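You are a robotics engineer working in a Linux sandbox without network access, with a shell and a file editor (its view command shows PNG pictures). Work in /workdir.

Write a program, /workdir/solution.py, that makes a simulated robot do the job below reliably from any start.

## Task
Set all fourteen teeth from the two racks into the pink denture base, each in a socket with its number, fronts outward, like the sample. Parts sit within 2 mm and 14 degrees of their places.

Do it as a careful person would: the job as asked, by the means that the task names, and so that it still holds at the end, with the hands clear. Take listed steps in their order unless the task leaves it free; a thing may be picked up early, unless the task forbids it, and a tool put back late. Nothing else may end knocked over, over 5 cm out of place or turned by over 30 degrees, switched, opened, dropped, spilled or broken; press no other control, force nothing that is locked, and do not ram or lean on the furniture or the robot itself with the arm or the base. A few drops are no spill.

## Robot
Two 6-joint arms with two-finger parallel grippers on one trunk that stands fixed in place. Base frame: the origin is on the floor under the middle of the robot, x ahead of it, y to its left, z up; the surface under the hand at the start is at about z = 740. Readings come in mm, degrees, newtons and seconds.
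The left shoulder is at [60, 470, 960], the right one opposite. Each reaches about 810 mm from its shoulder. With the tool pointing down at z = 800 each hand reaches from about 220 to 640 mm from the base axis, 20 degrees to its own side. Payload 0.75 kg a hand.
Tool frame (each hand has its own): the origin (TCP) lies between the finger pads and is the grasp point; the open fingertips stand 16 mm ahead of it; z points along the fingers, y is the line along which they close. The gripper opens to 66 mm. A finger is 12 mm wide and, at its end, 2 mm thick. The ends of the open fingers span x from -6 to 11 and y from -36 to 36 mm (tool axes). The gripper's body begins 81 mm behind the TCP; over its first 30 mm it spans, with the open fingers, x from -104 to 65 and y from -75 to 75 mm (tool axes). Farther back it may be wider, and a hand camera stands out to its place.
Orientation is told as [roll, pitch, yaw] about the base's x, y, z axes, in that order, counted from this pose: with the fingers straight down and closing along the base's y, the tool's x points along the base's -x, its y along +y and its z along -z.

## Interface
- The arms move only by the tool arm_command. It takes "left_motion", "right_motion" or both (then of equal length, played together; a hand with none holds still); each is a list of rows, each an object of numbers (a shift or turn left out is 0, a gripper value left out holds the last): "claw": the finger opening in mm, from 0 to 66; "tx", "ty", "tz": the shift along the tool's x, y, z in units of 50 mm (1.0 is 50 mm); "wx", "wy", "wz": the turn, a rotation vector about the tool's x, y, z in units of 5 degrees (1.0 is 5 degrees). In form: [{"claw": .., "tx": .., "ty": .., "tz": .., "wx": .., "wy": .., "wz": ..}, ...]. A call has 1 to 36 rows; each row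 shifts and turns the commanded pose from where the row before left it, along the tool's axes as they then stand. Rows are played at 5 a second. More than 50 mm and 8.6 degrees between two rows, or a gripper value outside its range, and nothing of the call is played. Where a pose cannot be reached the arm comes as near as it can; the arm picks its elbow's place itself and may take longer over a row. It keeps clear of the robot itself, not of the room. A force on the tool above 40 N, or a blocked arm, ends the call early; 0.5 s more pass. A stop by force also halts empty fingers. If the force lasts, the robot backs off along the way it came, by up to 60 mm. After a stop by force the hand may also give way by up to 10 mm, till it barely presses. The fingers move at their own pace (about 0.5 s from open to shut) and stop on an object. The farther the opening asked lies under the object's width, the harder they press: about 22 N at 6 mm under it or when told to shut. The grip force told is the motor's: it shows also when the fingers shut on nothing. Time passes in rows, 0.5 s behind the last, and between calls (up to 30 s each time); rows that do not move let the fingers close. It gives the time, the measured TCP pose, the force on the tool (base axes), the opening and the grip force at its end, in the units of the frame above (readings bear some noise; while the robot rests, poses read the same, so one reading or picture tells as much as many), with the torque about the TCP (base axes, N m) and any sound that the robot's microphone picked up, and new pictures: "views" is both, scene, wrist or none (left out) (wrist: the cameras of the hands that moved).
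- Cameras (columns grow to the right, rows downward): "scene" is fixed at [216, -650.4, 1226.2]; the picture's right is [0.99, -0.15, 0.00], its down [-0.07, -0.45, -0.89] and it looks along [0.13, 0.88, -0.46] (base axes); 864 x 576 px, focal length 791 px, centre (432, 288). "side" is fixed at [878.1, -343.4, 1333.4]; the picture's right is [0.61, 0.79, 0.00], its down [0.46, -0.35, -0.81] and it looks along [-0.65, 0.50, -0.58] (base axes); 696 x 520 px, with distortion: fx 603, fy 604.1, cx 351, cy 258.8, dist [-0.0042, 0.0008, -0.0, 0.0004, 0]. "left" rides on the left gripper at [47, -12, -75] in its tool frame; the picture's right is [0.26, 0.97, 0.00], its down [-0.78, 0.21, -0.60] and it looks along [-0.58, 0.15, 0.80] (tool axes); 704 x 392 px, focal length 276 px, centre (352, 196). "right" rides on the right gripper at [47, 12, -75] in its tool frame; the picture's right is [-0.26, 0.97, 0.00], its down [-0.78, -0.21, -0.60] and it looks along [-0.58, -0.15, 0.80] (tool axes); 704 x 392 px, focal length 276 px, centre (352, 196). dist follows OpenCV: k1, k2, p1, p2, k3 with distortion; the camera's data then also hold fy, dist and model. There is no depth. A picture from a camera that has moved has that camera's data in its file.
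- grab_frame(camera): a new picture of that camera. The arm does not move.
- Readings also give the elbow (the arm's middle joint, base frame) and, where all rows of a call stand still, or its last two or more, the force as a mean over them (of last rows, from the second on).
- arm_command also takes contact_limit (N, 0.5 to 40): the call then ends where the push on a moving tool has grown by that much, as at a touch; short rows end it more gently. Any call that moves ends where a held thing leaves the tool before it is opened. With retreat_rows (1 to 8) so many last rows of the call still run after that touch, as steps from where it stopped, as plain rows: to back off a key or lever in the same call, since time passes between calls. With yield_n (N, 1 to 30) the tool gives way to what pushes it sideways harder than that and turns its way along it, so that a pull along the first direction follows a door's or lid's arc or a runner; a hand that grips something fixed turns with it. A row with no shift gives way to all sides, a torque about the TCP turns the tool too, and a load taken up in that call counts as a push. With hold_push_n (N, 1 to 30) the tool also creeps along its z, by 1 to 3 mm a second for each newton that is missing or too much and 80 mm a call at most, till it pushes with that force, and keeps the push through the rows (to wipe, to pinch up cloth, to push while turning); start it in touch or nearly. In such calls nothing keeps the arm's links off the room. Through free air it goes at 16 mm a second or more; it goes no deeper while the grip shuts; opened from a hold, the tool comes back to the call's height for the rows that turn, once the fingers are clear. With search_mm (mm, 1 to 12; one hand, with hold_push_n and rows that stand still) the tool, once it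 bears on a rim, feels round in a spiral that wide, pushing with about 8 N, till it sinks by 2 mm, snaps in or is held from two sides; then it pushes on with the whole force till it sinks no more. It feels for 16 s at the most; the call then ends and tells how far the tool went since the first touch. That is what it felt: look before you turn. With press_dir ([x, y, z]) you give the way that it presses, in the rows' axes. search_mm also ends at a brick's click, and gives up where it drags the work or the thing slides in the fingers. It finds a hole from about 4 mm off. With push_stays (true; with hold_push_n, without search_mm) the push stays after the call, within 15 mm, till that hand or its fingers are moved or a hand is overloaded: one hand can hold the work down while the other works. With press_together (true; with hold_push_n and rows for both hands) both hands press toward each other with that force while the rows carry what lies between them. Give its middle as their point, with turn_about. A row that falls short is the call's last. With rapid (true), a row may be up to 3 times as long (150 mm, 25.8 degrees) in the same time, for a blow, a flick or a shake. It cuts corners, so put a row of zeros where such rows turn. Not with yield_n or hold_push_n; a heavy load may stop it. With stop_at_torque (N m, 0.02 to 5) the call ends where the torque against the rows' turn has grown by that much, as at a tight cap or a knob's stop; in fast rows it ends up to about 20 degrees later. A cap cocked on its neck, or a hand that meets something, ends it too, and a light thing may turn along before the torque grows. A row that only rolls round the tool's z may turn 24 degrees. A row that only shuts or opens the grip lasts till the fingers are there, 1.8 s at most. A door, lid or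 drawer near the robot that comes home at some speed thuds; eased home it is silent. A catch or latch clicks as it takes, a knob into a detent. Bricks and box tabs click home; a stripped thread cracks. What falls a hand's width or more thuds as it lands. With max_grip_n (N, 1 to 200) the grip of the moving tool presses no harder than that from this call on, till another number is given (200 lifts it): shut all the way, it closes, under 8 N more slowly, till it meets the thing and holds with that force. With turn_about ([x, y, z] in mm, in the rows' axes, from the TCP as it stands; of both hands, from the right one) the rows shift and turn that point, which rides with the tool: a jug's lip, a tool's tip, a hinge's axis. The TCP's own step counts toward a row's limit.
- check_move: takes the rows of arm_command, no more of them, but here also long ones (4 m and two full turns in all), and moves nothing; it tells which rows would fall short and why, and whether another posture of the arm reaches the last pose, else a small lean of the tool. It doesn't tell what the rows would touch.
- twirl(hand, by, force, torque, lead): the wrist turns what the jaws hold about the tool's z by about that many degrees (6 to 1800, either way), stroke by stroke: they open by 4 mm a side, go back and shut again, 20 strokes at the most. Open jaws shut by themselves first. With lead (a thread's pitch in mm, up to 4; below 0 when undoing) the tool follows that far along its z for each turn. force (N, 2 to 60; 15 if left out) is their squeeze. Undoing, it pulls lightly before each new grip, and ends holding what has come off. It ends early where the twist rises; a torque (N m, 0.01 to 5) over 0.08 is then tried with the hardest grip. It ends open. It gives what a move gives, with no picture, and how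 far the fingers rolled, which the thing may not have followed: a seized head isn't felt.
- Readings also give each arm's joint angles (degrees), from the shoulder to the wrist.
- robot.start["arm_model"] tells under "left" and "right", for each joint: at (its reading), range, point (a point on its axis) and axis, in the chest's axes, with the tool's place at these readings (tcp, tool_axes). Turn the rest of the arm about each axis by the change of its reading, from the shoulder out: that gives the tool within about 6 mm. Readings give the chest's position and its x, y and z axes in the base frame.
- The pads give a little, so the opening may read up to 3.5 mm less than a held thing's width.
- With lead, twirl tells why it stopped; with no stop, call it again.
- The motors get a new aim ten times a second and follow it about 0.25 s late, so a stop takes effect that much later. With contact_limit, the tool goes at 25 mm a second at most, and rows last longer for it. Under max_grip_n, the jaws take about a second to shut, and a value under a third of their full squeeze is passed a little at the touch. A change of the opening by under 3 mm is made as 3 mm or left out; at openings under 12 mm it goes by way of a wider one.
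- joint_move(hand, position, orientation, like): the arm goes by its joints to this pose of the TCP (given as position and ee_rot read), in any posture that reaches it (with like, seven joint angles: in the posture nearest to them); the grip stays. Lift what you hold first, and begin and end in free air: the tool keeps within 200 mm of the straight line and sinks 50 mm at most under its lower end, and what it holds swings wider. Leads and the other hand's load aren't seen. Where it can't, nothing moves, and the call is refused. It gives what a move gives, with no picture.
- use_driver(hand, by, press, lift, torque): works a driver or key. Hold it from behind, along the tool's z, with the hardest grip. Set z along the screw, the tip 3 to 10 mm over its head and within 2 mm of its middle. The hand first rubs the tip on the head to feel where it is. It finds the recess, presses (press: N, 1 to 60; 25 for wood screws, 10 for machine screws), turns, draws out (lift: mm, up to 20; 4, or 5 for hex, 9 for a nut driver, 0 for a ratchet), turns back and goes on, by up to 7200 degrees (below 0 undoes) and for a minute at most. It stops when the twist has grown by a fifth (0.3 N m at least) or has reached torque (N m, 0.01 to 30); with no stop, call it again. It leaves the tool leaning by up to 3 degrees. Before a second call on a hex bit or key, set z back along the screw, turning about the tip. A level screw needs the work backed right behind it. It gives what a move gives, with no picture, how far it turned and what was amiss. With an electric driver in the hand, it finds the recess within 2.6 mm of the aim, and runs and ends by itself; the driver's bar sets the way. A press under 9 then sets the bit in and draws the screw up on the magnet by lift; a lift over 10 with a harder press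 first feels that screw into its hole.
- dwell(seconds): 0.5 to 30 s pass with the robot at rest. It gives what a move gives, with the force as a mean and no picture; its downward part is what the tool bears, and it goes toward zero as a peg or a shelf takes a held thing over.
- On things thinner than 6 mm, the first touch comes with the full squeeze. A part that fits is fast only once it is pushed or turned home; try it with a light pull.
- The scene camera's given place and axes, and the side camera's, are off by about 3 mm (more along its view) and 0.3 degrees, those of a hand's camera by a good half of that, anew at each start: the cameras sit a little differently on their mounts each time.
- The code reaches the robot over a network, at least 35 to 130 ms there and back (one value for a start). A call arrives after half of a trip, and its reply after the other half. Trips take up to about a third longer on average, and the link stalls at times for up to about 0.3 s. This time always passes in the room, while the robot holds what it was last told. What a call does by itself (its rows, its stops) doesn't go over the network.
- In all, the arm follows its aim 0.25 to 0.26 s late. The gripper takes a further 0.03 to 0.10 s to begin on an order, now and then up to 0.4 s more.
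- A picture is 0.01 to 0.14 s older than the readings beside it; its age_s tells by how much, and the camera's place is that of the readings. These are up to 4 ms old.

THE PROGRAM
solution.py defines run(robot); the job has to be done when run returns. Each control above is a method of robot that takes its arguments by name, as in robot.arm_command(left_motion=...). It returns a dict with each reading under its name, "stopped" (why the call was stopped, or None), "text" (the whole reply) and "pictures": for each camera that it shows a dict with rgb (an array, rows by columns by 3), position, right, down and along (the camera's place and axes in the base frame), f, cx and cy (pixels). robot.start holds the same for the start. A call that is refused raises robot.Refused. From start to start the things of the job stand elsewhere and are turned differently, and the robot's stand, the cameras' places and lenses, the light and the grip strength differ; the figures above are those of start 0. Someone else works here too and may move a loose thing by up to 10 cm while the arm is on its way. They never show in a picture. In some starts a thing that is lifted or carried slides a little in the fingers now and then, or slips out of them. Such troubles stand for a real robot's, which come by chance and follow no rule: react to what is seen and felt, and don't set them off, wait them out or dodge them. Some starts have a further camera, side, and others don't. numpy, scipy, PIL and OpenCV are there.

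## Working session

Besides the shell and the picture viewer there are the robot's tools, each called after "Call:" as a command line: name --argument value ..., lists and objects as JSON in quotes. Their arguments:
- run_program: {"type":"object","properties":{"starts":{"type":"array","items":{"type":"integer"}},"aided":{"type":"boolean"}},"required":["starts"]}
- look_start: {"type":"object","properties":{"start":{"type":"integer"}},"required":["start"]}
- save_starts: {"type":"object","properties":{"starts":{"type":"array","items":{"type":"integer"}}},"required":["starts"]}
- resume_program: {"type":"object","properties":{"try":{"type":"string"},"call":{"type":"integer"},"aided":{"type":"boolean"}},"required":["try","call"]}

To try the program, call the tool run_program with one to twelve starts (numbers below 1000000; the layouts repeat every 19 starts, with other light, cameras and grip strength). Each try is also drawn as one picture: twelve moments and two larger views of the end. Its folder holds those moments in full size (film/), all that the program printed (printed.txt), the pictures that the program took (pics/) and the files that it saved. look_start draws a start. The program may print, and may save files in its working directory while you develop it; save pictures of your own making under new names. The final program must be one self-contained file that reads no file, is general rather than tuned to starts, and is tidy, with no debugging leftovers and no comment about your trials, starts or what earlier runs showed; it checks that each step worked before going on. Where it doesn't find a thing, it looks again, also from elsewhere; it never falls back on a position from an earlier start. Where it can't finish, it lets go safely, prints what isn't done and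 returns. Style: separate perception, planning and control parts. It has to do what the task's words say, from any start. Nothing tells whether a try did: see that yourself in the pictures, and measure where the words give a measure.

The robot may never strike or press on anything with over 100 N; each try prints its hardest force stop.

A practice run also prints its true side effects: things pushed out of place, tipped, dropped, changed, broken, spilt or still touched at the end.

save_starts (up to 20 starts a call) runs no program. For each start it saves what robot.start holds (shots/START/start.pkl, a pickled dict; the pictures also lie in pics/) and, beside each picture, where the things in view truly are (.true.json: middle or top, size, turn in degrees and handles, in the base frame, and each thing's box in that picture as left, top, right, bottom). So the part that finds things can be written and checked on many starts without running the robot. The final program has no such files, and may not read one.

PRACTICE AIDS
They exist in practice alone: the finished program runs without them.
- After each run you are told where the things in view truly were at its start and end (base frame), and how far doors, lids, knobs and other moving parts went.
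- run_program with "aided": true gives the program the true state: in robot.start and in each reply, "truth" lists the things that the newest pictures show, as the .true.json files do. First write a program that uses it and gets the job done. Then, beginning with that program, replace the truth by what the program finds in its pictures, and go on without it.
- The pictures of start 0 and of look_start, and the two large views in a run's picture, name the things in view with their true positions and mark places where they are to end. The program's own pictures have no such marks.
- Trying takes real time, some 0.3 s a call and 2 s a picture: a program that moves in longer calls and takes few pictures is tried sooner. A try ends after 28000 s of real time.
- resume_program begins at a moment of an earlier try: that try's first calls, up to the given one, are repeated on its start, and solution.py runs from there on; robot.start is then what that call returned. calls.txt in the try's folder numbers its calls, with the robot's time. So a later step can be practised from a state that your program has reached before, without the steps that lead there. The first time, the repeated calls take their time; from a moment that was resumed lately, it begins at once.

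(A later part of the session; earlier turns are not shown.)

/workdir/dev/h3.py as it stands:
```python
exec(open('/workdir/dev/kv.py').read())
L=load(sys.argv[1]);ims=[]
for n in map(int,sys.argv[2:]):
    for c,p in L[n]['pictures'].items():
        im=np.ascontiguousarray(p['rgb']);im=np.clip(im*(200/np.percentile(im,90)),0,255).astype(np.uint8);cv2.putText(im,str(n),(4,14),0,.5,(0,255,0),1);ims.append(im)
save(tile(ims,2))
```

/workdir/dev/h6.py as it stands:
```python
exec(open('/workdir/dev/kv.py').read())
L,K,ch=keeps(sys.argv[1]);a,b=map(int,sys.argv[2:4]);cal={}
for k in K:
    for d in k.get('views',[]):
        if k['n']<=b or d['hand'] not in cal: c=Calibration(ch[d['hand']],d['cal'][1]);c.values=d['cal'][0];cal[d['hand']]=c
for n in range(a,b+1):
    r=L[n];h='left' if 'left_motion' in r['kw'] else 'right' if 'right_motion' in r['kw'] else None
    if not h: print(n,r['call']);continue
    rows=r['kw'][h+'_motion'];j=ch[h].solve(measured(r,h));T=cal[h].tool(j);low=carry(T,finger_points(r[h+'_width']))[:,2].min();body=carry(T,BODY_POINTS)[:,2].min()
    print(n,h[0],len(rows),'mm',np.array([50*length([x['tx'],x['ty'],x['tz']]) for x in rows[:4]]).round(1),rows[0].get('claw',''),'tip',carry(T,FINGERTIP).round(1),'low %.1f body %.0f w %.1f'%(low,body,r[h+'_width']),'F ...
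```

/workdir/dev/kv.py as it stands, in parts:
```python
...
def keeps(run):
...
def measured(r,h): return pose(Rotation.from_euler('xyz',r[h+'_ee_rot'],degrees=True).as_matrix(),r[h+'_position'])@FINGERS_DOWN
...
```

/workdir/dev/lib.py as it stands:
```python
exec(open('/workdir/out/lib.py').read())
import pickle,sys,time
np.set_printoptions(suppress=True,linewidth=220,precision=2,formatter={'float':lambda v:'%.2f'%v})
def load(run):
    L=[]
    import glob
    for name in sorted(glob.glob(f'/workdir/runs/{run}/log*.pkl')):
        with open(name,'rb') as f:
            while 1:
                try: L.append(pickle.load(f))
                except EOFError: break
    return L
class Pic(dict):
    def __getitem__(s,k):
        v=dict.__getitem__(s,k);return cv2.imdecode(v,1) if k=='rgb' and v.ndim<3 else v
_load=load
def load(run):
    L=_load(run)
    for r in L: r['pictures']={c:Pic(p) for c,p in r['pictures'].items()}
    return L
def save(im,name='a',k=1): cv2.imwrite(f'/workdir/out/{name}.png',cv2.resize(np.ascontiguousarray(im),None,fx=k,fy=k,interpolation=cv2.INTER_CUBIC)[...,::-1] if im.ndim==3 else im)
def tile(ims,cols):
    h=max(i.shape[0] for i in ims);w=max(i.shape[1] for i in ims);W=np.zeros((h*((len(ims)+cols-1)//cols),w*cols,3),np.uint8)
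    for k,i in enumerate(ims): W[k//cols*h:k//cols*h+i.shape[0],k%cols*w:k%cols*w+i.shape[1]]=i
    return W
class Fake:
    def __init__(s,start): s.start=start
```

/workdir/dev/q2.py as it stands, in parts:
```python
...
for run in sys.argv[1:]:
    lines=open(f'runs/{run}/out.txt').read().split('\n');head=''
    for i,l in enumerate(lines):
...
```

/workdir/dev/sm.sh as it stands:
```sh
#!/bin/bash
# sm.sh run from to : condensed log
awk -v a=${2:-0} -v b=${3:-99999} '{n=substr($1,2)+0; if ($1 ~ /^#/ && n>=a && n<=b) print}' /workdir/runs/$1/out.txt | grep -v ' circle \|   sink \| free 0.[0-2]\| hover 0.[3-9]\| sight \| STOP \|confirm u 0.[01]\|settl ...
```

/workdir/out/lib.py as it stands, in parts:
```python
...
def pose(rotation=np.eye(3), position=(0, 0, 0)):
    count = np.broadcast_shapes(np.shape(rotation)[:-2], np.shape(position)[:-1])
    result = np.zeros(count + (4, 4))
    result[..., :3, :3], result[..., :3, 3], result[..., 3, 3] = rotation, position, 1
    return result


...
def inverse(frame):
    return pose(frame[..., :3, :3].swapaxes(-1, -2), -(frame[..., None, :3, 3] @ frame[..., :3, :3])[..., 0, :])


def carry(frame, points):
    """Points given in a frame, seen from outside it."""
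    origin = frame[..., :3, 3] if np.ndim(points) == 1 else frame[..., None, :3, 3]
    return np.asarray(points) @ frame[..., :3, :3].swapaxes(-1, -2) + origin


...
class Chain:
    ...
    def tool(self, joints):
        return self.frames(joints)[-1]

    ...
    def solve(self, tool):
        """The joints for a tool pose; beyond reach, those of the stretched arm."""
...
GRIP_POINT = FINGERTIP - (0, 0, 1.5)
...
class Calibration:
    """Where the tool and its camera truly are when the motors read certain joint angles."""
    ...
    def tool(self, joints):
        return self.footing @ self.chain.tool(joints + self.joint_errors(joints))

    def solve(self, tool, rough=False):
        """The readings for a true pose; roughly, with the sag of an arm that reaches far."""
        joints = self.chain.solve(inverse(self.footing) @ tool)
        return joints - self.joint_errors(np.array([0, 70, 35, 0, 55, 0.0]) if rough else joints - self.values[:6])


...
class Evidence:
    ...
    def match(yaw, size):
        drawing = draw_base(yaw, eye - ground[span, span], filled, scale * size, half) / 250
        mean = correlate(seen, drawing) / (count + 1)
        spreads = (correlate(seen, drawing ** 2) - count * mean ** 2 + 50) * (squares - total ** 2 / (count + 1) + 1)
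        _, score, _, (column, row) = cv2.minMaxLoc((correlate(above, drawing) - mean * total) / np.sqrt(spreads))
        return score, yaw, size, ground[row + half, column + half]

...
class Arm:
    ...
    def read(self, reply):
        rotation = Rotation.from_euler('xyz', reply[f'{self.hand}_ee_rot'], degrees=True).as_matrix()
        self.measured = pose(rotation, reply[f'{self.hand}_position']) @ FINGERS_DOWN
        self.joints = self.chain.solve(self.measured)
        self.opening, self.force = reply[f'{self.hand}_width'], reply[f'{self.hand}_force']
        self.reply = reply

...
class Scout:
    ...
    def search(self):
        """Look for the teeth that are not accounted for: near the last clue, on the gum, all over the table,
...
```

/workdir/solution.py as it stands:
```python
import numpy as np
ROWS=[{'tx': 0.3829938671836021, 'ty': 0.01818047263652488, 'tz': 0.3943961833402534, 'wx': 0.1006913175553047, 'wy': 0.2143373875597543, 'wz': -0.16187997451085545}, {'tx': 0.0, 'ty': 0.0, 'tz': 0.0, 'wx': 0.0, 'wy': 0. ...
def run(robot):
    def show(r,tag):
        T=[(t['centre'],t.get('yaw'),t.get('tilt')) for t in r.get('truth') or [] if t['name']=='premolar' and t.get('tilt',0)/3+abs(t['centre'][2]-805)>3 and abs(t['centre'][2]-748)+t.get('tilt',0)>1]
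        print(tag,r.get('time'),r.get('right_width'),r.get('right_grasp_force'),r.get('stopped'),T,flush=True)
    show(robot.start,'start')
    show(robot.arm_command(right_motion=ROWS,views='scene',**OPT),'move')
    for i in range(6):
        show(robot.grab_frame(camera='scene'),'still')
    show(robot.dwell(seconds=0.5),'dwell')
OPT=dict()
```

Call:
resume_program --try "022_start49" --call 493 --aided true

```text
start 49: the program ran to its end; ended at 1012 s after 8 calls; force stops 0; side effects: dt r4 is still touched; picture: runs/025_start49/film.png
truly, at the start (base frame, mm): pink denture base middle [482.0, 16.0, 772.0], turned -99.0 degrees; central incisor middle [564.0, -10.0, 749.0], turned -174.0 degrees; lateral incisor middle [384.0, -55.0, 748.0], turned -95.0 degrees; canine middle [403.0, 184.0, 749.0], turned -177.0 degrees; premolar middle [389.0, 1.0, 748.0], turned -49.0 degrees; premolar middle [526.0, 209.0, 748.0], turned -98.0 degrees; molar middle [442.0, 118.0, 748.0], turned 64.0 degrees; molar middle [370.0, 32.0, 748.0], turned 98.0 degrees; central incisor middle [429.0, -62.0, 749.0], turned -71.0 degrees; lateral incisor middle [544.0, 237.0, 748.0], turned -3.0 degrees; canine middle [563.0, 118.0, 749.0], turned 140.0 degrees; premolar middle [519.0, -86.0, 748.0], turned 36.0 degrees; premolar middle [559.0, -68.0, 748.0], turned 168.0 degrees; molar middle [509.0, -135.0, 748.0], turned 53.0 degrees; molar middle [426.0, -118.0, 748.0], turned 138.0 degrees; tooth rack middle [470.0, -150.0, 746.0], turned -90.0 degrees
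truly, at the end (base frame, mm): pink denture base middle [482.0, 16.0, 772.0], turned -100.0 degrees; central incisor middle [459.0, 24.0, 806.0], turned -112.0 degrees; lateral incisor middle [459.0, 8.0, 805.0], turned -67.0 degrees; canine middle [463.0, 2.0, 806.0], turned -48.0 degrees; premolar middle [475.0, -7.0, 805.0], turned -29.0 degrees; premolar middle [469.0, -3.0, 805.0], turned 143.0 degrees; molar middle [442.0, 118.0, 748.0], turned 64.0 degrees; molar middle [370.0, 32.0, 748.0], turned 98.0 degrees; central incisor middle [458.0, 16.0, 806.0], turned -88.0 degrees; lateral incisor middle [463.0, 31.0, 805.0], turned -132.0 degrees; canine middle [469.0, 36.0, 806.0], turned -151.0 degrees; premolar middle [476.0, 38.0, 827.0], turned 19.0 degrees; premolar middle [559.0, -68.0, 748.0], turned 168.0 degrees; molar middle [493.0, -13.0, 805.0], turned 166.0 degrees; molar middle [483.0, -10.0, 805.0], turned 160.0 degrees; cast brush middle [610.0, 70.0, 748.0], turned -82.0 degrees
start 1009.2 6.8 33.3 None [([476.0, 38.0, 835.0], 19.0, 1)]
move 1010.5 6.8 32.7 None [([476.0, 39.0, 827.0], 19.0, 1)]
still None None None None [([476.0, 38.0, 827.0], 19.0, 1)]
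still None None None None [([476.0, 38.0, 827.0], 19.0, 1)]
still None None None None [([476.0, 38.0, 827.0], 19.0, 1)]
still None None None None [([476.0, 38.0, 827.0], 19.0, 1)]
still None None None None [([476.0, 38.0, 827.0], 19.0, 1)]
still None None None None [([476.0, 38.0, 827.0], 19.0, 1)]
dwell 1012.4 6.8 33.3 None [([476.0, 38.0, 827.0], 19.0, 1)]
```

```bash
cd /workdir; cp out/solution_dev_021.py solution.py; for f in runs/01[3-8]*/out.txt; do grep -H -B4 "STOP.*left the tool" $f | grep -v "^--" | cut -c1-170 | sed 's/runs\///; s/\/out.txt//; s/stopped in//; s/the commanded.*//' ; done | grep -v "Recover" | head -120
```

```text
013_start12-#357 t902   sink 0.8 0.0
013_start12-#358 t903   sink 0.5 -1.2
013_start12-#358 t903 sunk [0.2 0.2 2.8] -> [-0.5 -0.0 -5.5] room 6.9 6.9 6.7
013_start12-#358 t903 letting go [-0.5 -0.0 -5.5]
013_start12:#361 STOP  row 1 (right hand): the held thing left the tool; 
014_start17-#512 t1075   sink 1.1 -6.0 F3.9
014_start17-#513 t1076   sink 1.1 -7.2 F5.4
014_start17-#513 t1076 sunk [1.4 -0.8 6.3] -> [-0.4 -0.5 -4.8] room 5.4 5.4 6.8
014_start17-#513 t1076 letting go [-0.4 -0.5 -4.8]
014_start17:#516 STOP  row 4 (left hand): the held thing left the tool; 
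014_start17-#601 t1216   sink 1.1 -2.6 F4.0
014_start17-#602 t1217   sink 0.4 -3.8 F3.0
014_start17-#602 t1217 sunk [1.3 -0.7 6.6] -> [-0.1 0.1 -5.6] room 6.0 6.0 8.5
014_start17-#602 t1217 letting go [-0.1 0.1 -5.6]
014_start17:#605 STOP  row 2 (left hand): the held thing left the tool; 
014_start3-#219 t541   sink 1.1 -2.0 F5.1
014_start3-#220 t542   sink 0.4 -3.2 F5.2
014_start3-#220 t542 sunk [1.2 -0.8 6.0] -> [-0.7 0.3 -5.6] room 8.3 8.3 6.8
014_start3-#220 t542 letting go [-0.7 0.3 -5.6]
014_start3:#223 STOP  row 3 (left hand): the held thing left the tool; 
014_start9-#298 t664   sink 1.1 -1.4 F3.7
014_start9-#299 t665   sink 0.3 -2.6 F4.0
014_start9-#299 t665 sunk [0.9 -0.4 3.8] -> [-0.4 0.9 -5.7] room 7.0 7.0 8.8
014_start9-#299 t665 letting go [-0.4 0.9 -5.7]
014_start9:#302 STOP  row 3 (left hand): the held thing left the tool; 
015_start10-#101 t322   sink 1.4 -1.8 F5.1
015_start10-#102 t323   sink 0.4 -3.2 F4.8
015_start10-#102 t323 sunk [0.0 0.4 3.2] -> [0.4 -0.5 -5.6] room 7.6 7.6 8.7
015_start10-#102 t323 letting go [0.4 -0.5 -5.6]
015_start10:#105 STOP  row 3 (right hand): the held thing left the tool; 
015_start10-#294 t610   sink 0.8 -4.6 F4.6
015_start10-#295 t610   sink -0.3 -5.8 F7.2
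015_start10-#295 t610 sunk [0.2 0.4 3.4] -> [0.1 -0.4 -6.3] room 6.0 6.0 5.3
015_start10-#295 t610 letting go [0.1 -0.4 -6.3]
015_start10:#298 STOP  row 3 (right hand): the held thing left the tool; 
015_start13-#191 t476   sink 1.0 -4.3 F4.3
015_start13-#192 t477   sink 0.8 -5.5 F6.0
015_start13-#192 t477 sunk [-0.1 -0.1 3.1] -> [-0.0 0.9 -5.2] room 5.5 5.5 6.8
015_start13-#192 t477 letting go [-0.0 0.9 -5.2]
015_start13:#195 STOP  row 3 (left hand): the held thing left the tool; 
015_start9-#317 t754   sink 1.8 0.0 F3.2
015_start9-#318 t755   sink 0.7 -1.8 F3.6
015_start9-#318 t755 sunk [0.7 -0.6 3.8] -> [-0.4 0.6 -5.3] room 6.7 6.7 8.4
015_start9-#318 t755 letting go [-0.4 0.6 -5.3]
015_start9:#321 STOP  row 3 (left hand): the held thing left the tool; 
016_start12-#207 t518   sink 0.7 -4.8 F2.9
016_start12-#208 t518   sink 0.5 -6.0 F4.1
016_start12-#208 t518 sunk [0.1 0.1 2.6] -> [0.5 -0.4 -5.5] room 8.5 8.5 6.7 aim [0.0 0.0 0.0]
016_start12-#208 t518 letting go [0.5 -0.4 -5.5]
016_start12:#211 STOP  row 3 (right hand): the held thing left the tool; 
016_start12-#277 t626   sink 1.8 -4.0 F4.3
016_start12-#278 t627   sink 1.7 -5.8 F5.6
016_start12-#278 t627 sunk [0.3 0.2 4.8] -> [0.2 -0.6 -4.1] room 6.1 6.1 6.7 aim [-0.4 -0.3 0.2]
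016_start12-#278 t627 letting go [0.2 -0.6 -4.1]
016_start12:#281 STOP  row 3 (right hand): the held thing left the tool; 
016_start1901-#775 t1851   sink 0.9 -2.0 F3.7
016_start1901-#776 t1852   sink -0.2 -3.2 F4.1
016_start1901-#776 t1852 sunk [1.1 -0.8 5.3] -> [-1.0 0.7 -6.2] room 7.1 7.1 8.5 aim [0.0 0.0 0.0]
016_start1901-#776 t1852 letting go [-1.0 0.7 -6.2]
016_start1901:#779 STOP  row 3 (left hand): the held thing left the tool; 
016_start1906-#712 t1717   sink 0.7 -1.8 F3.6
016_start1906-#713 t1718   sink 0.4 -3.0 F5.9
016_start1906-#713 t1718 sunk [0.7 -1.0 5.6] -> [-0.2 1.1 -4.9] room 4.8 4.8 4.8 aim [0.0 0.0 0.0]
016_start1906-#713 t1718 letting go [-0.2 1.1 -4.9]
016_start1906:#716 STOP  row 3 (left hand): the held thing left the tool; 
017_start23-#655 t1242 in hand u 0.13 [0.2 0.1 0.5 3.6 -1.3 -3.3] tip [-0.2 -0.7 0.7] w 5.2 tilt 43 | TRUE canine d[-7.8 11.5 -2.4] yaw 22 tilt 44
017_start23-#655 t1242 sight 0.93 0.21 [-0.5 0.9 0.0 -0.0 -0.0 -0.1]
017_start23-#655 t1242 free 0.00
017_start23-#657 t1248 sight 0.89 0.24 [-0.8 0.2 0.0 -0.0 -0.0 0.1]
017_start23:#661 STOP  row 3 (left hand): the held thing left the tool; 
017_start31-#348 t728   sink 1.5 -0.9 F3.3
017_start31-#349 t729   sink 0.6 -2.4 F3.8
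017_start31-#349 t729 sunk [0.4 0.8 4.5] -> [-0.4 -0.5 -5.4] room 8.2 8.2 7.3 aim [0.0 0.0 0.0]
017_start31-#349 t729 letting go [-0.4 -0.5 -5.4]
017_start31:#352 STOP  row 3 (right hand): the held thing left the tool; 
017_start31-#635 t1250   sink 1.5 -3.8 F2.1
017_start31-#636 t1251   sink 0.6 -5.3 F3.1
017_start31-#636 t1251 sunk [0.6 1.0 4.9] -> [0.1 0.0 -5.0] room 5.1 5.1 8.6 aim [0.0 0.0 0.0]
017_start31-#636 t1251 letting go [0.1 0.0 -5.0]
017_start31:#639 STOP  row 4 (right hand): the held thing left the tool; 
017_start33-#690 t1429   sink 1.6 -1.5 F3.7
017_start33-#691 t1430   sink -0.1 -3.1 F4.8
017_start33-#691 t1430 sunk [0.4 0.9 4.5] -> [0.2 0.3 -6.1] room 7.7 7.7 8.4 aim [0.0 0.0 0.0]
017_start33-#691 t1430 letting go [0.2 0.3 -6.1]
017_start33:#694 STOP  row 3 (right hand): the held thing left the tool; 
018_start26-#373 t840   sink 2.7 0.3 F3.2
018_start26-#374 t841   sink 0.7 -2.4 F4.7
018_start26-#375 t842   sink 0.6 -3.6 F7.5
018_start26-#375 t842 sunk [0.7 -0.6 4.3] -> [-1.4 0.9 -4.3] room 4.5 4.5 4.0 aim [0.0 0.0 0.0]
018_start26:#376 STOP  row 3 (left hand): the held thing left the tool; 
018_start26-#991 t2749   sink 6.3 6.3 F-1.1
018_start26-#992 t2750   sink 1.2 0.3 F9.9
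018_start26-#992 t2750 settled [-0.1 -1.0 0.7]
018_start26-#993 t2750 confirm u 0.21 [-0.2 0.2 -0.0 0.0 0.0 1.0]
018_start26:#994 STOP  row 2 (left hand): the held thing left the tool; 
```

```bash
cd /workdir; export OMP_NUM_THREADS=1; W=170 dev/sm.sh 022_start47 345 385; W=170 dev/sm.sh 022_start47 420 460; grep -c TROUBLE runs/02[12]*/out.txt; grep -h TROUBLE runs/02[12]*/out.txt | sed 's/#[0-9]* t[0-9]* //' | sort | uniq -c
```

```text
#345 down [348.9 64.6 740.6] tilt 0.6
#352 examined central [350.1 68.4 748.8] yaw 36 tilt 0 3 u 0.13 lead 1.60 dz -1.1 | central d[6.9 -2.4 0.2] yaw 34 tilt 0
#352 ----- lateral [534.5 122.5 748.1] for 2 left left lean 22 skew 0 rolling w 5.9
#359 gripped 0.0 3.9 4.7
#359 TROUBLE the fingers did not close properly on the lateral
#364 search [537.0 119.6 758.0] ['lateral']
#371 examined lateral [545.6 110.0 741.5] yaw 179 tilt 104 3 u 0.35 lead 1.08 dz -6.6 | lateral d[4.4 -3.0 1.5] yaw -175 tilt 113
#372 examined lateral [545.5 109.7 741.8] yaw -175 tilt 108 4 u 0.30 lead 1.19 dz -6.7 | lateral d[4.5 -2.7 1.2] yaw -175 tilt 113
#373 examined lateral [545.0 109.7 742.1] yaw -173 tilt 109 5 u 0.24 lead 1.34 dz -6.7 | lateral d[5.0 -2.7 0.9] yaw -175 tilt 113
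#373 ----- lateral [545.0 109.7 742.1] for 2 left left lean -144 skew 3  w 5.4
#384 confirm u 0.25 [0.2 -0.6 0.0 0.0 0.0 -0.4]
#385 pinched 4.3 3.2 8.3
#385 gripped 4.3 3.7 4.2
#432 settled [-0.1 0.4 0.4]
#434 gripped 0.0 4.3 4.3
#434 TROUBLE the fingers did not close properly on the central
#439 search [348.9 69.1 752.3] ['central']
#446 examined central [341.0 55.5 742.7] yaw 45 tilt 81 3 u 0.17 lead 1.42 dz -8.3 | central d[7.0 -3.5 0.3] yaw 91 tilt 83
#446 ----- central [341.0 55.5 742.7] for 1 right left lean 106 skew 10 rolling w 5.7
#452 confirm u 0.33 [0.1 -0.1 0.0 0.0 0.0 0.0]
#453 pinched 4.8 3.5 9.9
#453 gripped 4.8 4.5 4.5
#454 in hand u 0.09 [-0.1 -0.6 -0.6 9.7 0.1 1.5] tip [0.1 1.2 -0.5] w 4.8 tilt 81 | central d[5.7 -3.6 -0.5] yaw 23 tilt 84
#454 put down [418.1 242.0 741.7] yaw 85 tilt 81
#458 down [412.2 234.8 741.2] tilt 81.9
runs/021_start29/out.txt:0
runs/021_start30/out.txt:1
runs/021_start32/out.txt:0
runs/021_start35/out.txt:0
runs/021_start36/out.txt:0
runs/021_start37/out.txt:0
runs/022_start38/out.txt:0
runs/022_start39/out.txt:4
runs/022_start40/out.txt:2
runs/022_start41/out.txt:1
runs/022_start42/out.txt:0
runs/022_start43/out.txt:0
runs/022_start47/out.txt:2
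runs/022_start49/out.txt:4
runs/022_start50/out.txt:1
      3 TROUBLE the fingers could not be brought round the canine
      3 TROUBLE the fingers could not be brought round the molar
      3 TROUBLE the fingers could not be brought round the premolar
      1 TROUBLE the fingers did not close properly on the central incisor
      1 TROUBLE the fingers did not close properly on the lateral incisor
      1 TROUBLE the left arm stopped: stopped in row 10 (left hand): the held thing left the tool; the commanded pose is now the measured one
      1 TROUBLE the molar is no longer where it was
      1 TROUBLE the premolar is no longer where it was
      1 TROUBLE the right arm stopped: stopped in row 3 (right hand): the held thing left the tool; the commanded pose is now the measured one
```

```bash
cd /workdir; export OMP_NUM_THREADS=1; grep -E "^#(35[2-9]|42[0-9]|43[0-4]) " runs/022_start47/out.txt | cut -c1-170; python3 dev/h6.py 022_start47 354 360; python3 dev/h6.py 022_start47 428 435; python3 dev/h3.py 022_start47 358 433; grep -n "rolling" runs/02[12]*/out.txt | grep -- "-----" | awk '{print $4,$5}' | sort | uniq -c | sort -rn | head -3;  grep -h -- "-----.*rolling" runs/02[12]*/out.txt | wc -l; grep -h -- "-----" runs/02[12]*/out.txt | wc -l
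```

```text
#352 t750 examined central incisor [350.1 68.4 748.8] yaw 36 tilt 0 3 u 0.13 lead 1.60 dz -1.1 | TRUE central d[6.9 -2.4 0.2] yaw 34 tilt 0
#352 t750 ----- lateral incisor [534.5 122.5 748.1] for 2 left left lean 22 skew 0 rolling w 5.9
#354 t760 confirm u 0.11 [-0.1 0.8 -0.0 0.0 0.0 0.3]
#357 t764 settled [0.3 0.5 0.6]
#358 t764 confirm u 0.12 [-0.5 -0.0 0.0 0.0 0.0 1.3]
#359 t765 gripped 0.0 3.9 4.7
#359 t765 TROUBLE the fingers did not close properly on the lateral incisor
#422 t1030 confirm u 0.12 [-0.2 1.4 -0.0 0.0 0.0 0.5]
#432 t1043 settled [-0.1 0.4 0.4]
#433 t1043 confirm u 0.11 [0.2 0.1 -0.0 0.0 0.0 -0.8]
#434 t1045 gripped 0.0 4.3 4.3
#434 t1045 TROUBLE the fingers did not close properly on the central incisor
354 l 5 mm [24.90 9.90 9.90 0.00]  tip [532.40 120.30 759.70] low 757.8 body 814 w 13.9 F [4.00 -2.00 -2.00] 
355 l 5 mm [24.50 3.40 3.40 0.00]  tip [532.80 122.80 746.40] low 744.5 body 801 w 13.9 F [-7.00 3.00 -1.00] 
356 l 3 mm [15.00 0.00 14.60]  tip [534.40 120.80 748.30] low 746.4 body 803 w 13.9 F [10.00 -6.00 -2.00] 
357 l 3 mm [14.20 0.00 14.00]  tip [533.90 121.40 750.10] low 748.3 body 805 w 13.9 F [-7.00 3.00 -1.00] 
358 grab_frame
359 l 2 mm [0.00 0.00] 0.0 tip [537.00 119.60 758.00] low 756.2 body 812 w 0.0 F [-8.00 4.00 2.00] 
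360 l 2 mm [11.30 0.00]  tip [537.30 120.10 757.70] low 755.9 body 812 w 0.0 F [-4.00 2.00 -2.00] 
428 l 3 mm [11.70 0.00 11.50]  tip [348.40 68.60 749.20] low 746.1 body 780 w 13.7 F [2.00 -2.00 -2.00] 
429 l 3 mm [11.90 0.00 11.60]  tip [348.30 67.60 752.40] low 749.3 body 783 w 13.7 F [3.00 -3.00 -1.00] 
430 l 3 mm [11.60 0.00 11.40]  tip [347.90 68.30 752.20] low 749.1 body 783 w 13.7 F [-2.00 2.00 0.00] 
431 l 3 mm [11.70 0.00 11.50]  tip [349.00 68.00 751.40] low 748.3 body 783 w 13.7 F [2.00 -2.00 -2.00] 
432 l 3 mm [11.80 0.00 11.60]  tip [348.00 68.60 751.10] low 748.0 body 782 w 13.7 F [-3.00 2.00 0.00] 
433 grab_frame
434 l 2 mm [0.00 0.00] 0.0 tip [348.90 69.10 752.30] low 749.3 body 784 w 0.0 F [-2.00 1.00 -1.00] 
435 l 2 mm [7.00 0.00]  tip [349.00 69.00 753.20] low 750.2 body 785 w 0.0 F [-4.00 3.00 -2.00] 
     31 central incisor
     24 lateral incisor
      1 canine [646.9
85
282
```

View /workdir/out/a.png

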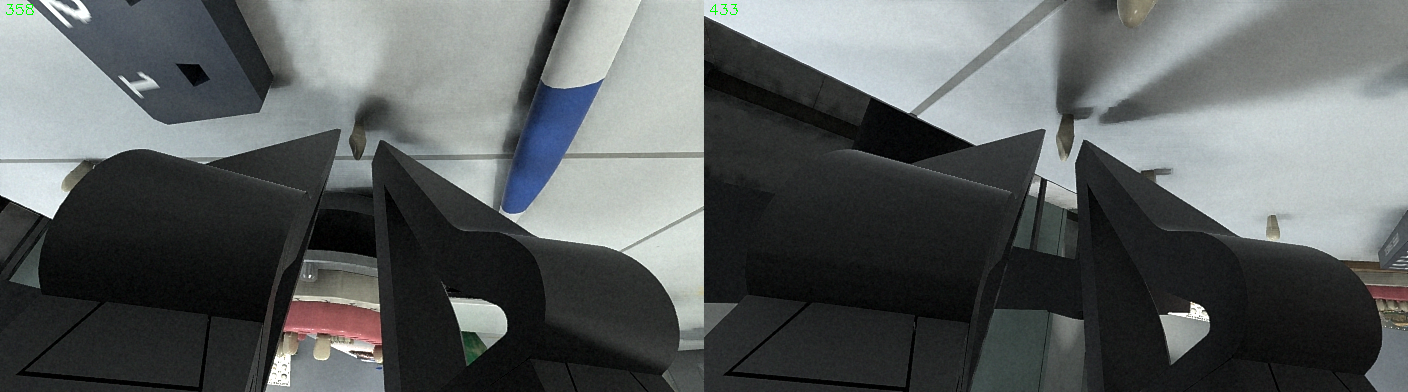

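```bash
cd /workdir; cat > dev/s1.py <<'E'
import sys,re,numpy as np
for r in sys.argv[1:]:
    L=open(r+'/out.txt').read().split('\n');cur=None;res={'left':[],'right':[]}
    for l in L:
        m=re.search(r'----- (\w+).* for \d \w+ (\w+) lean (\S+) skew (\S+) (rolling)?',l)
        if m: cur=dict(kind=m[1],hand=m[2],lean=int(m[3]),roll=bool(m[5]))
        m=re.search(r'settled \[(.*)\]',l)
        if m and cur: cur['set']=float(m[1].split()[2])
        m=re.search(r'gripped (\S+) (\S+) (\S+)',l)
        if m and cur: cur['w']=float(m[1])-float(m[2])
        m=re.search(r'in hand u (\S+) \[([^\]]*)\] tip \[([^\]]*)\]',l)
        if m and cur and abs(cur['lean'])<50:
            c=np.array(m[2].split(),float);res[cur['hand']].append((c[2],cur['roll'],cur['set'],cur['w'],cur['lean']));cur=None
    for h,v in res.items():
        if v: print(r[5:],h,'dz',' '.join('%.1f%s'%(a[0],'r'*a[1]) for a in v),'| roll dw',' '.join('%.1f'%a[3] for a in v if a[1]))
E
python3 dev/s1.py runs/02[12]*; sed -n 1,117p src/bb_teeth.py | head -120
```

```text
021_start29 left dz 0.2 0.2 -0.3r -0.1r 0.1r -0.1r -0.0 0.5 | roll dw 0.3 0.6 0.0 0.1
021_start29 right dz 0.1 -0.3 0.2 -0.1r 0.1 -0.0 | roll dw -0.2
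021_start30 left dz 0.0 -0.2 -0.2 0.0r -0.1r -0.0 0.1 0.3 0.1 0.0 -0.1r -0.4r | roll dw -0.2 0.0 0.1 0.5
021_start30 right dz 0.2 0.3 -0.7r 0.1 -0.2r | roll dw -0.2 0.5
021_start32 left dz -0.2 -0.0r -0.1r 0.2r 0.0r 0.1r -0.4 0.0 0.1 -0.0 0.2 0.1 -0.4 | roll dw 0.4 -0.1 -0.6 0.1 -0.3
021_start32 right dz 0.3 -0.0 0.1 | roll dw 
021_start35 left dz 0.1 -0.0 -0.0r -0.1r -0.1r -0.1r 0.1r -0.2r 0.3 -0.0 -0.0 0.1 | roll dw -0.2 0.0 0.5 0.4 0.1 -0.1
021_start35 right dz 0.0 0.0 0.1 0.0 | roll dw 
021_start36 left dz 0.1 0.2 0.2 0.1 0.4 -0.0 0.0r -0.2r 0.0r -0.2r 0.1 0.0 0.5r 0.0r -0.3 0.4 | roll dw 0.7 0.7 0.0 0.0 -0.1 0.2
021_start36 right dz 0.0 0.0r 0.0r 0.1 | roll dw 0.0 0.3
021_start37 left dz -0.1r -0.2r -0.2r 0.0 -0.1 -0.0 0.2 0.1 | roll dw -0.1 0.4 -0.2
021_start37 right dz -0.1 -0.1 -0.1r 0.0 0.2 0.2 | roll dw -0.1
022_start38 left dz 0.0 0.1r 0.0r 0.1 0.1r -0.1r 0.1 0.2 -0.0 0.2 0.6 0.5 | roll dw 0.5 0.5 -0.2 -0.2
022_start38 right dz 0.0r 0.2 0.4 | roll dw 0.0
022_start39 left dz -0.1r -0.0r -0.1r -0.1r 0.1r 0.1 0.4 0.2 -0.0 0.1 0.2 0.3 | roll dw -0.3 0.4 0.4 0.0 -0.3
022_start39 right dz -0.2 0.1 0.0 0.2 0.2 -0.2 | roll dw 
022_start40 left dz 0.2 -0.4 -0.2r -0.0r -0.1r 0.1 0.2 0.3 0.1 -0.1 0.6 0.2 | roll dw -0.3 0.3 -0.1
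022_start40 right dz 0.1 0.1 -0.1r 0.2r -0.1 | roll dw 0.3 -0.2
022_start41 left dz -0.0 0.2 0.3 -0.2 0.2r -0.2 0.0r -0.1r -0.2r -0.0r 0.1r -0.3 0.1 -0.0 0.3 0.6 0.0 0.2 -0.1 | roll dw 0.1 -0.1 0.6 0.5 -0.1 -0.3
022_start41 right dz 0.0 0.3 -0.4 -0.0 0.1 | roll dw 
022_start42 left dz -0.7r 0.0 0.0 0.1r 0.3r 0.1 0.0 0.3 0.1 0.2 -0.2 -0.1 0.4 | roll dw -0.2 0.1 -0.5
022_start42 right dz 0.0 0.3 0.2 -0.1r -0.1r 0.0 -0.5 | roll dw 0.3 0.0
022_start43 left dz -0.1r -0.0 -0.2r -0.2r 0.1 -0.3r -0.1 0.0 0.3 | roll dw -0.1 -0.1 0.5 0.5
022_start43 right dz -0.0 0.0r -0.0r 0.1 -0.0 0.2 0.3 | roll dw -0.1 0.2
022_start47 left dz -0.1 0.1 0.0 -0.4 -0.2r -0.2r 0.0r 0.1r 0.0 -0.1 0.2 -0.0 0.2 | roll dw 0.6 0.5 0.0 -0.2
022_start47 right dz 0.4 0.1r 0.1 0.0 | roll dw -0.1
022_start49 left dz -0.1r 0.1r -0.1 0.0 -0.6 -0.2 -0.1r 0.0 0.1 0.0 | roll dw -0.2 -0.3 0.0
022_start49 right dz 0.2 0.5 -0.4r -0.2r 0.2 0.0 | roll dw -0.4 0.6
022_start50 left dz -0.5r -0.3r -0.0 -0.1 0.2 | roll dw 0.4 0.5
022_start50 right dz 0.0 0.0 -0.1 -0.2r -0.3r -0.0 0.1 -0.1r -0.2 -0.3 0.2 0.1 | roll dw -0.3 -0.1 -0.3
# Each crown is a blend of lumps with hollows cut out of it.  Both are rounded boxes: the middle's
# y and z, half width, half depth, height below and above the middle, squareness of the level and
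# of the upright section, and how y leans with z.
CROWNS = {
    'central incisor': (
        [(-0.05, 11.94, 3.14, 2.84, 5.87, 3.37, 2.93, 3.29, 0.07),
         (-1.09, 13.44, 3.45, 1.09, 4.14, 3.3, 3.3, 2.75, -0.07)],
        [(3.33, 15.35, 5.09, 3.35, 6.56, 4.26, 2.99, 2.57, -0.13)]),
    'lateral incisor': (
        [(0.2, 11.84, 2.39, 3.04, 5.19, 3.31, 2.91, 3.54, 0.13),
         (-1.18, 13.48, 2.57, 1, 3.61, 2.79, 3.51, 2.91, 0.02)],
        [(4.58, 14.22, 4.85, 4.38, 5.72, 4.59, 2.95, 2.3, -0.14)]),
    'canine': (
        [(-0.32, 10.45, 3.03, 3.34, 4.24, 5.68, 2.31, 2.22, -0.11),
         (-0.87, 11.8, 3.07, 2.37, 4.54, 5.86, 2.34, 2.35, -0.08)],
        [(3.03, 16.64, 4.11, 2.2, 5.58, 3.59, 2.74, 2.5, -0.11)]),
    'premolar': (
        [(0, 11.17, 2.96, 4.1, 4.31, 4.53, 2.63, 2.69, 0)],
        [(0, 18.81, 100, 3.69, 5, 5, 1, 1, 0)]),
    'molar': (
        [(0, 11.34, 4.49, 4.89, 4.54, 4.38, 2.97, 3.18, 0)],
        [(0, 18.77, 100, 5.44, 5, 5, 1, 1, 0),
         (0, 19.5, 6.63, 100, 5, 5, 1, 1, 0)]),
}
ROOT_PLAY = (1.12, 0.22)        # how far the root lies inside its socket's rim, at its tip and top


def rounded_box(x, y, z, numbers):
    """About how far the points of a grid are from the surface of a lump."""
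    middle_y, middle_z, wide, deep, below, above, level, upright, lean = numbers
    y, z = y - middle_y - lean * (z - middle_z), z - middle_z
    size = (np.abs(x / wide) ** level + np.abs(y / deep) ** level) ** (upright / level)
    size = (size + np.abs(z / np.where(z < 0, below, above)) ** upright) ** (1 / upright)
    return (size - 1) / (length(np.stack(np.gradient(size, Shape.STEP), -1)) + 1e-3)


class Shape:
    """A kind of tooth.  Its frame is at the root's tip, with z up and the front toward -y."""

    STEP = 0.25
    CORNER = np.array([-6.5, -7.0, -1.5])
    COUNTS = np.array([53, 57, 87])

    def __init__(self, kind, lumps, hollows, cut=0.0):
        """cut is how much of the root is left out."""
        self.kind = kind
        self.period = 180 if 'molar' in kind else 360       # the turn after which it looks the same
        x, y, z = np.ix_(*[low + self.STEP * np.arange(count) for low, count in zip(self.CORNER, self.COUNTS)])
        crown = -0.35 * np.logaddexp.reduce([-rounded_box(x, y, z, lump) / 0.35 for lump in lumps])
        for hollow in hollows:
            crown = 0.1 * np.logaddexp(crown / 0.1, -rounded_box(x, y, z, hollow) / 0.1)
        depth, front, back = next(row[3:6] for row in SOCKET_TABLE if row[6] == kind)
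        slant = (back - front) / depth / 2
        sides = np.maximum((np.abs(x) - (front + back) / 4 - slant * y) / np.hypot(1, slant), np.abs(y) - depth / 2)
        walls = np.maximum(sides + np.interp(z, (0, ROOT_LENGTH), ROOT_PLAY), z - ROOT_LENGTH)
        self.distances = np.maximum(np.minimum(crown, walls), cut - z).astype(np.float32)
        normals = unit(np.stack(np.gradient(self.distances), -1))
        shelter = ndimage.gaussian_filter(np.clip(0.5 - self.distances / self.STEP, 0, 1), 1.0 / self.STEP)
        self.table = np.concatenate([self.distances[..., None], normals, shelter[..., None]], -1).reshape(-1, 5)

    @cached_property
    def surface(self):
        """Points all over the tooth."""
        cells = np.argwhere(np.abs(self.distances[::2, ::2, ::2]) < self.STEP) * 2
        values = self.table[np.ravel_multi_index(cells.T, self.COUNTS)]
        return self.CORNER + cells * self.STEP - values[:, :1] * values[:, 1:4]

    @cached_property
    def height(self):
        return self.surface[:, 2].max()

    def cells(self, points):
        return np.clip((points - self.CORNER) / self.STEP, 0, self.COUNTS - 1.001)

    def lookup(self, points):
        """For each point: its distance from the surface, the normal, and how sheltered it is."""
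        cells = self.cells(points)
        whole = cells.astype(int)
        strides = np.array([self.COUNTS[1] * self.COUNTS[2], self.COUNTS[2], 1])
        values = self.table[(np.indices((2, 2, 2)).T @ strides)[..., None] + whole @ strides]
        for share in (cells - whole).T[::-1, :, None].astype(np.float32):
            values = values[0] + share * (values[1] - values[0])
        return values

    def trace(self, origins, directions):
        """Follow rays: which come near the tooth, and how far it is to their first and deepest points."""
        with np.errstate(divide='ignore'):
            ends = (np.array([self.CORNER + 1, self.CORNER + self.COUNTS * self.STEP - 1])[:, None] - origins) / directions
        near, far = ends.min(0).max(1), ends.max(0).min(1)
        rays = np.flatnonzero(far > near)
        origins, directions, near, far = origins[rays], directions[rays], near[rays], far[rays]

        def distances(along):
            cells = (self.cells(origins + along[..., None] * directions) + 0.5).astype(int)
            return self.distances[cells[..., 0], cells[..., 1], cells[..., 2]]

        along, first = near, near
        least = np.full(len(rays), 9.0)
        deepest = near
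        for _ in range(22):
            distance = distances(along)
            first = np.where((distance < least) & (least > 0.0), along, first)
            deepest, least = np.where(distance < least, along, deepest), np.minimum(distance, least)
            along = np.minimum(along + np.maximum(0.85 * distance, 0.5), far)
        keep = least < 0.8
        rays, origins, directions, first, deepest = (item[keep] for item in (rays, origins, directions, first, deepest))
        for step in (0.4, 0.2):
            trials = deepest + np.array([[-step], [0], [step]])
            values = self.lookup((origins + trials[..., None] * directions).reshape(-1, 3))[:, 0].reshape(3, -1)
            deepest = trials[values.argmin(0), np.arange(len(rays))]
        return rays, first, deepest


SHAPES = {kind: Shape(kind, *crown) for kind, crown in CROWNS.items()}
SEATED_SHAPES = {kind: Shape(kind, *crown, cut=SOCKET_DEPTH) for kind, crown in CROWNS.items()}
```

```bash
cd /workdir; export OMP_NUM_THREADS=1; for f in runs/02[12]*/out.txt; do grep -B3 "TROUBLE the fingers could not" $f | grep -E "settled|-----" | cut -c1-150 | sed "s|^|$(basename $(dirname $f)) |"; done; python3 - <<'E'
import re,glob,numpy as np
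Z=[];N=[]
for f in sorted(glob.glob('/workdir/runs/02[12]*/out.txt')):
    last=None;cur=None
    for l in open(f):
        m=re.search(r'----- (\w+).* for \d \w+ (\w+) lean (\S+)',l)
        if m: cur=int(m[3])
        m=re.match(r'#(\d+) \S+ confirm',l)
        if m: last=int(m[1])
        m=re.match(r'#(\d+) \S+ settled \[(.*)\]',l)
        if m and cur is not None and abs(cur)<50: Z.append(np.array(m[2].split(),float));N.append(int(m[1])-last-1)
Z=np.array(Z);N=np.array(N);print(len(Z),'z hist',np.histogram(Z[:,2],[-9,-1.6,-.75,-.45,-.15,.15,.45,.75,1.6,9])[0],'nudges',np.bincount(N))
E
```

```text
021_start30 #375 t860 ----- molar [439.7 122.2 747.8] for 7 left left lean 22 skew 0  w 9.8
021_start30 #392 t887 settled [-0.2 -1.3 1.8]
022_start39 #134 t431 ----- canine [612.7 245.4 748.9] for 3 right left lean 8 skew 0  w 6.5
022_start39 #149 t455 settled [0.9 -0.8 2.5]
022_start39 #603 t1294 settled [1.3 -0.7 3.7]
022_start39 #617 t1319 settled [1.7 -0.6 3.8]
022_start40 #158 t514 ----- canine [401.5 -90.6 748.8] for 3 right right lean 22 skew 0  w 6.5
022_start40 #175 t545 settled [-1.1 -1.6 -2.2]
022_start40 #267 t703 ----- canine [462.7 -27.9 748.5] for 3 right left lean 22 skew 0 rolling w 6.9
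022_start40 #284 t736 settled [-1.5 1.3 -2.6]
022_start49 #205 t506 ----- molar [439.5 122.7 747.7] for 7 left left lean 22 skew 0  w 9.8
022_start49 #220 t531 settled [0.3 -1.5 2.3]
022_start49 #335 t714 ----- molar [439.0 122.3 747.7] for 7 left left lean 22 skew 0  w 9.8
022_start49 #350 t736 settled [3.1 -0.6 5.1]
022_start50 #104 t345 ----- premolar [607.8 -33.9 747.8] for 5 right right lean 39 skew 30  w 8.1
022_start50 #121 t384 settled [-1.8 1.9 -0.4]
266 z hist [ 2  1 36 57 57 54 43  3 13] nudges [19 41 45 44 28 27 14  9  7 11  1  2 18]
```

```bash
cd /workdir; export OMP_NUM_THREADS=1; cat > dev/s2.py <<'E'
exec(open('/workdir/dev/kv.py').read())
L,K,ch=keeps(sys.argv[1]);a,b=map(int,sys.argv[2:4]);cal={}
for k in K:
    for d in k.get('views',[]):
        if k['n']<=b or d['hand'] not in cal: c=Calibration(ch[d['hand']],d['cal'][1]);c.values=d['cal'][0];cal[d['hand']]=c
np.set_printoptions(formatter={'float':lambda v:'%5.2f'%v},linewidth=250)
prev=None
for n in range(a,b+1):
    r=L[n];h='left' if 'left_motion' in r['kw'] else 'right' if 'right_motion' in r['kw'] else None
    if not h: continue
    j=ch[h].solve(measured(r,h));T=cal[h].tool(j)
    rows=r['kw'][h+'_motion'];A=measured(r,h);js=[ch[h].solve(A)]
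    for x in rows[::-1]:
        A=A@inverse(pose(Rotation.from_rotvec(5*np.array([x['wx'],x['wy'],x['wz']]),degrees=True).as_matrix(),50*np.array([x['tx'],x['ty'],x['tz']])));js.append(ch[h].solve(A))
    print(n,len(rows),'tip',carry(T,GRIP_POINT).round(1),'asked',js[0]-js[-1],'got',j-prev if prev is not None else j,'F',np.array(r[h+'_force']).round().astype(int));prev=j
E
python3 dev/s2.py 022_start49 337 350; python3 dev/s2.py 022_start40 161 175;  python3 dev/s2.py 022_start39 136 149
```

```text
337 5 tip [439.20 123.60 764.40] asked [ 0.00  3.14  0.39 -1.02 -3.16  1.87] got [-33.72 55.40 68.99 -28.88 54.40 94.39] F [ 4 -3 -1]
338 5 tip [442.60 122.80 757.00] asked [ 0.10  1.94 -0.30 -0.52 -1.11  1.81] got [ 0.23  1.14 -0.49 -0.64 -0.88  1.66] F [ 1 -1  4]
339 3 tip [442.70 122.70 756.80] asked [-0.04  0.12 -0.17  0.16  0.24 -0.18] got [-0.01  0.02 -0.00 -0.01 -0.06 -0.08] F [5 0 4]
340 3 tip [442.70 122.70 756.80] asked [-0.01  0.05 -0.00 -0.01  0.03 -0.06] got [ 0.00  0.00  0.00  0.00  0.00  0.00] F [ 8 -3  6]
341 3 tip [442.80 122.60 756.90] asked [-0.02  0.05 -0.00 -0.00  0.03  0.00] got [-0.04  0.01 -0.09  0.15  0.08 -0.07] F [3 0 6]
342 3 tip [442.60 122.60 756.80] asked [-0.05  0.07 -0.09  0.11  0.11 -0.05] got [-0.01  0.04 -0.06  0.01  0.07 -0.12] F [-3  2  5]
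343 3 tip [442.50 122.60 756.90] asked [-0.01  0.08 -0.06  0.01  0.10 -0.08] got [-0.00  0.01 -0.04  0.02  0.09 -0.12] F [3 0 3]
344 3 tip [442.40 122.60 756.90] asked [-0.00  0.05 -0.04  0.01  0.07 -0.08] got [ 0.04  0.05 -0.07 -0.10  0.14  0.09] F [1 0 6]
345 3 tip [442.20 122.90 757.10] asked [ 0.04  0.05 -0.07 -0.07  0.12  0.06] got [ 0.03  0.02 -0.10  0.05  0.25  0.15] F [-4  3  3]
346 3 tip [442.20 122.90 756.90] asked [-0.00  0.04 -0.10  0.03  0.05  0.11] got [ 0.00  0.05 -0.05  0.01  0.04  0.09] F [-3  3  5]
347 3 tip [442.20 122.90 756.90] asked [ 0.01  0.02 -0.05  0.00  0.03  0.06] got [-0.04 -0.03  0.03  0.12 -0.06 -0.20] F [-5  3  6]
348 3 tip [442.20 122.80 756.90] asked [-0.04 -0.03  0.02  0.08 -0.04 -0.14] got [-0.00  0.04 -0.09  0.02  0.10 -0.13] F [-4  4  6]
349 3 tip [442.10 122.80 757.10] asked [ 0.01  0.04 -0.08  0.02  0.17 -0.09] got [-0.05  0.01 -0.10  0.16  0.13  0.01] F [2 2 6]
350 3 tip [442.30 122.50 757.00] asked [-0.04  0.03 -0.11  0.12  0.03  0.01] got [-0.06  0.00  0.01  0.10 -0.16 -0.39] F [0 2 4]
161 13 tip [399.60 -91.50 800.80] asked [42.52 65.52 -68.30 -9.58 18.20 139.25] got [52.99 66.14 39.68 -10.73 90.91 140.00] F [-8 -9 -2]
162 5 tip [402.80 -91.20 767.10] asked [ 0.02  2.62  0.59  0.02 -3.13  0.68] got [-0.21  3.90 -0.96 -0.06 -2.67  0.54] F [ 3  4 -2]
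163 5 tip [399.50 -91.30 750.10] asked [ 0.19  1.37  0.46 -0.24 -1.94 -0.29] got [ 0.40  1.24  0.99 -0.25 -2.08 -0.12] F [ 0 -1 -2]
164 3 tip [401.00 -88.60 752.80] asked [-0.01 -0.20  0.32 -0.00 -0.32  0.10] got [ 0.02 -0.14 -0.41  0.05 -0.08 -0.02] F [ 4  5 -1]
165 3 tip [401.20 -88.80 755.70] asked [-0.03  0.13 -0.29  0.04  0.45 -0.01] got [-0.03 -0.05 -0.44  0.00  0.73  0.08] F [ -8 -10   1]
166 3 tip [399.10 -91.50 751.80] asked [-0.01  0.32 -0.39  0.00  0.30  0.05] got [ 0.01  0.36  0.26  0.02  0.21 -0.03] F [-1 -4 -1]
167 3 tip [400.30 -89.70 753.30] asked [-0.02 -0.13  0.18  0.01 -0.31 -0.02] got [-0.01 -0.23  0.00  0.04 -0.40  0.01] F [ 1  1 -1]
168 3 tip [401.40 -88.50 756.10] asked [-0.03  0.00  0.00  0.03  0.05  0.01] got [-0.02  0.00 -0.60  0.02  0.46 -0.04] F [ -8 -10   1]
169 3 tip [400.20 -90.40 750.20] asked [-0.02  0.33 -0.52  0.01  0.43 -0.03] got [-0.02  0.61  0.07  0.01 -0.13  0.04] F [-5 -7 -1]
170 3 tip [401.00 -91.10 750.10] asked [-0.01 -0.06  0.05  0.01  0.01  0.03] got [-0.12  0.01  0.01 -0.01 -0.02 -0.01] F [ 7 10 -1]
171 3 tip [400.90 -90.50 749.90] asked [ 0.01 -0.03  0.00 -0.00  0.00 -0.01] got [ 0.06 -0.06  0.12 -0.04 -0.24  0.16] F [ 7 10 -1]
172 3 tip [400.90 -90.80 751.70] asked [ 0.01 -0.09  0.08 -0.03 -0.07  0.11] got [-0.03 -0.09 -0.16  0.04  0.39  0.02] F [-2 -2 -1]
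173 3 tip [402.20 -88.30 755.00] asked [-0.02  0.06 -0.11  0.02  0.14  0.01] got [-0.00 -0.05 -0.67  0.11  0.27 -0.16] F [1 0 0]
174 3 tip [401.10 -90.00 753.70] asked [-0.00  0.34 -0.64  0.07  0.53 -0.11] got [ 0.01  0.09  0.19 -0.05  0.21 -0.01] F [-4 -7 -2]
175 3 tip [399.80 -91.90 750.20] asked [ 0.01 -0.07  0.13 -0.04 -0.12 -0.00] got [-0.02 -0.07  0.88  0.02 -0.64 -0.05] F [ 4  5 -2]
136 5 tip [612.00 246.00 768.20] asked [-0.00  2.34  1.12  0.08 -3.45 -0.21] got [-22.29 69.50 37.50  1.85 66.13 -23.37] F [ 0  0 -1]
137 6 tip [612.30 245.80 751.10] asked [ 0.02  1.44  0.31  0.08 -1.75 -0.38] got [ 0.01  1.93 -0.47 -0.03 -1.27 -0.32] F [-8  3 -2]
138 3 tip [612.70 245.20 751.40] asked [ 0.01  0.20 -0.48 -0.06  0.42  0.11] got [ 0.02 -0.06  0.07 -0.16 -0.18  0.09] F [12 -5 -1]
139 3 tip [613.70 245.40 753.80] asked [ 0.06 -0.04  0.05 -0.11  0.03  0.06] got [ 0.06  0.02 -0.52 -0.01  0.50  0.07] F [11 -5 -1]
140 3 tip [612.00 246.60 750.30] asked [ 0.00  0.23 -0.40 -0.01  0.46  0.05] got [ 0.04  0.57 -0.51 -0.02  0.70  0.13] F [-2  0 -2]
141 3 tip [611.40 244.90 751.90] asked [-0.02  0.20 -0.49 -0.01  0.48  0.10] got [-0.13 -0.08 -0.17 -0.13  0.30 -0.08] F [ 9 -4 -1]
142 3 tip [613.80 245.50 754.30] asked [ 0.05  0.06 -0.17 -0.11  0.09 -0.05] got [ 0.17 -0.35  0.29 -0.05 -0.60  0.11] F [10 -4 -1]
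143 3 tip [613.80 245.80 754.00] asked [ 0.03 -0.10  0.20 -0.05 -0.23  0.08] got [ 0.07  0.05 -0.04 -0.15  0.05  0.13] F [ 8 -3 -1]
144 3 tip [613.80 246.30 753.80] asked [ 0.01  0.03 -0.03 -0.15  0.05  0.13] got [-0.01  0.14 -0.26  0.15  0.29  0.03] F [-11   5  -1]
145 3 tip [612.60 246.30 750.20] asked [-0.05  0.12 -0.19  0.10  0.23  0.03] got [-0.03  0.36 -0.03 -0.03 -0.02  0.07] F [-4  3  0]
146 3 tip [611.80 246.20 750.30] asked [ 0.00 -0.02 -0.03 -0.02  0.04  0.07] got [-0.04 -0.22  0.43  0.01 -0.21 -0.05] F [11 -4 -1]
147 3 tip [611.70 245.90 749.10] asked [ 0.00 -0.20  0.30  0.00 -0.31 -0.03] got [ 0.02 -0.05  0.34 -0.16 -0.47  0.08] F [ 2  0 -2]
148 3 tip [612.70 245.50 754.20] asked [ 0.01 -0.18  0.23 -0.12 -0.35  0.07] got [ 0.00 -0.75  0.53  0.01 -0.32  0.02] F [-7  2 -1]
149 3 tip [613.50 245.00 755.00] asked [ 0.00 -0.20  0.45  0.01 -0.42  0.02] got [ 0.00  0.07 -0.29 -0.06  0.09  0.04] F [-11   4   1]
```

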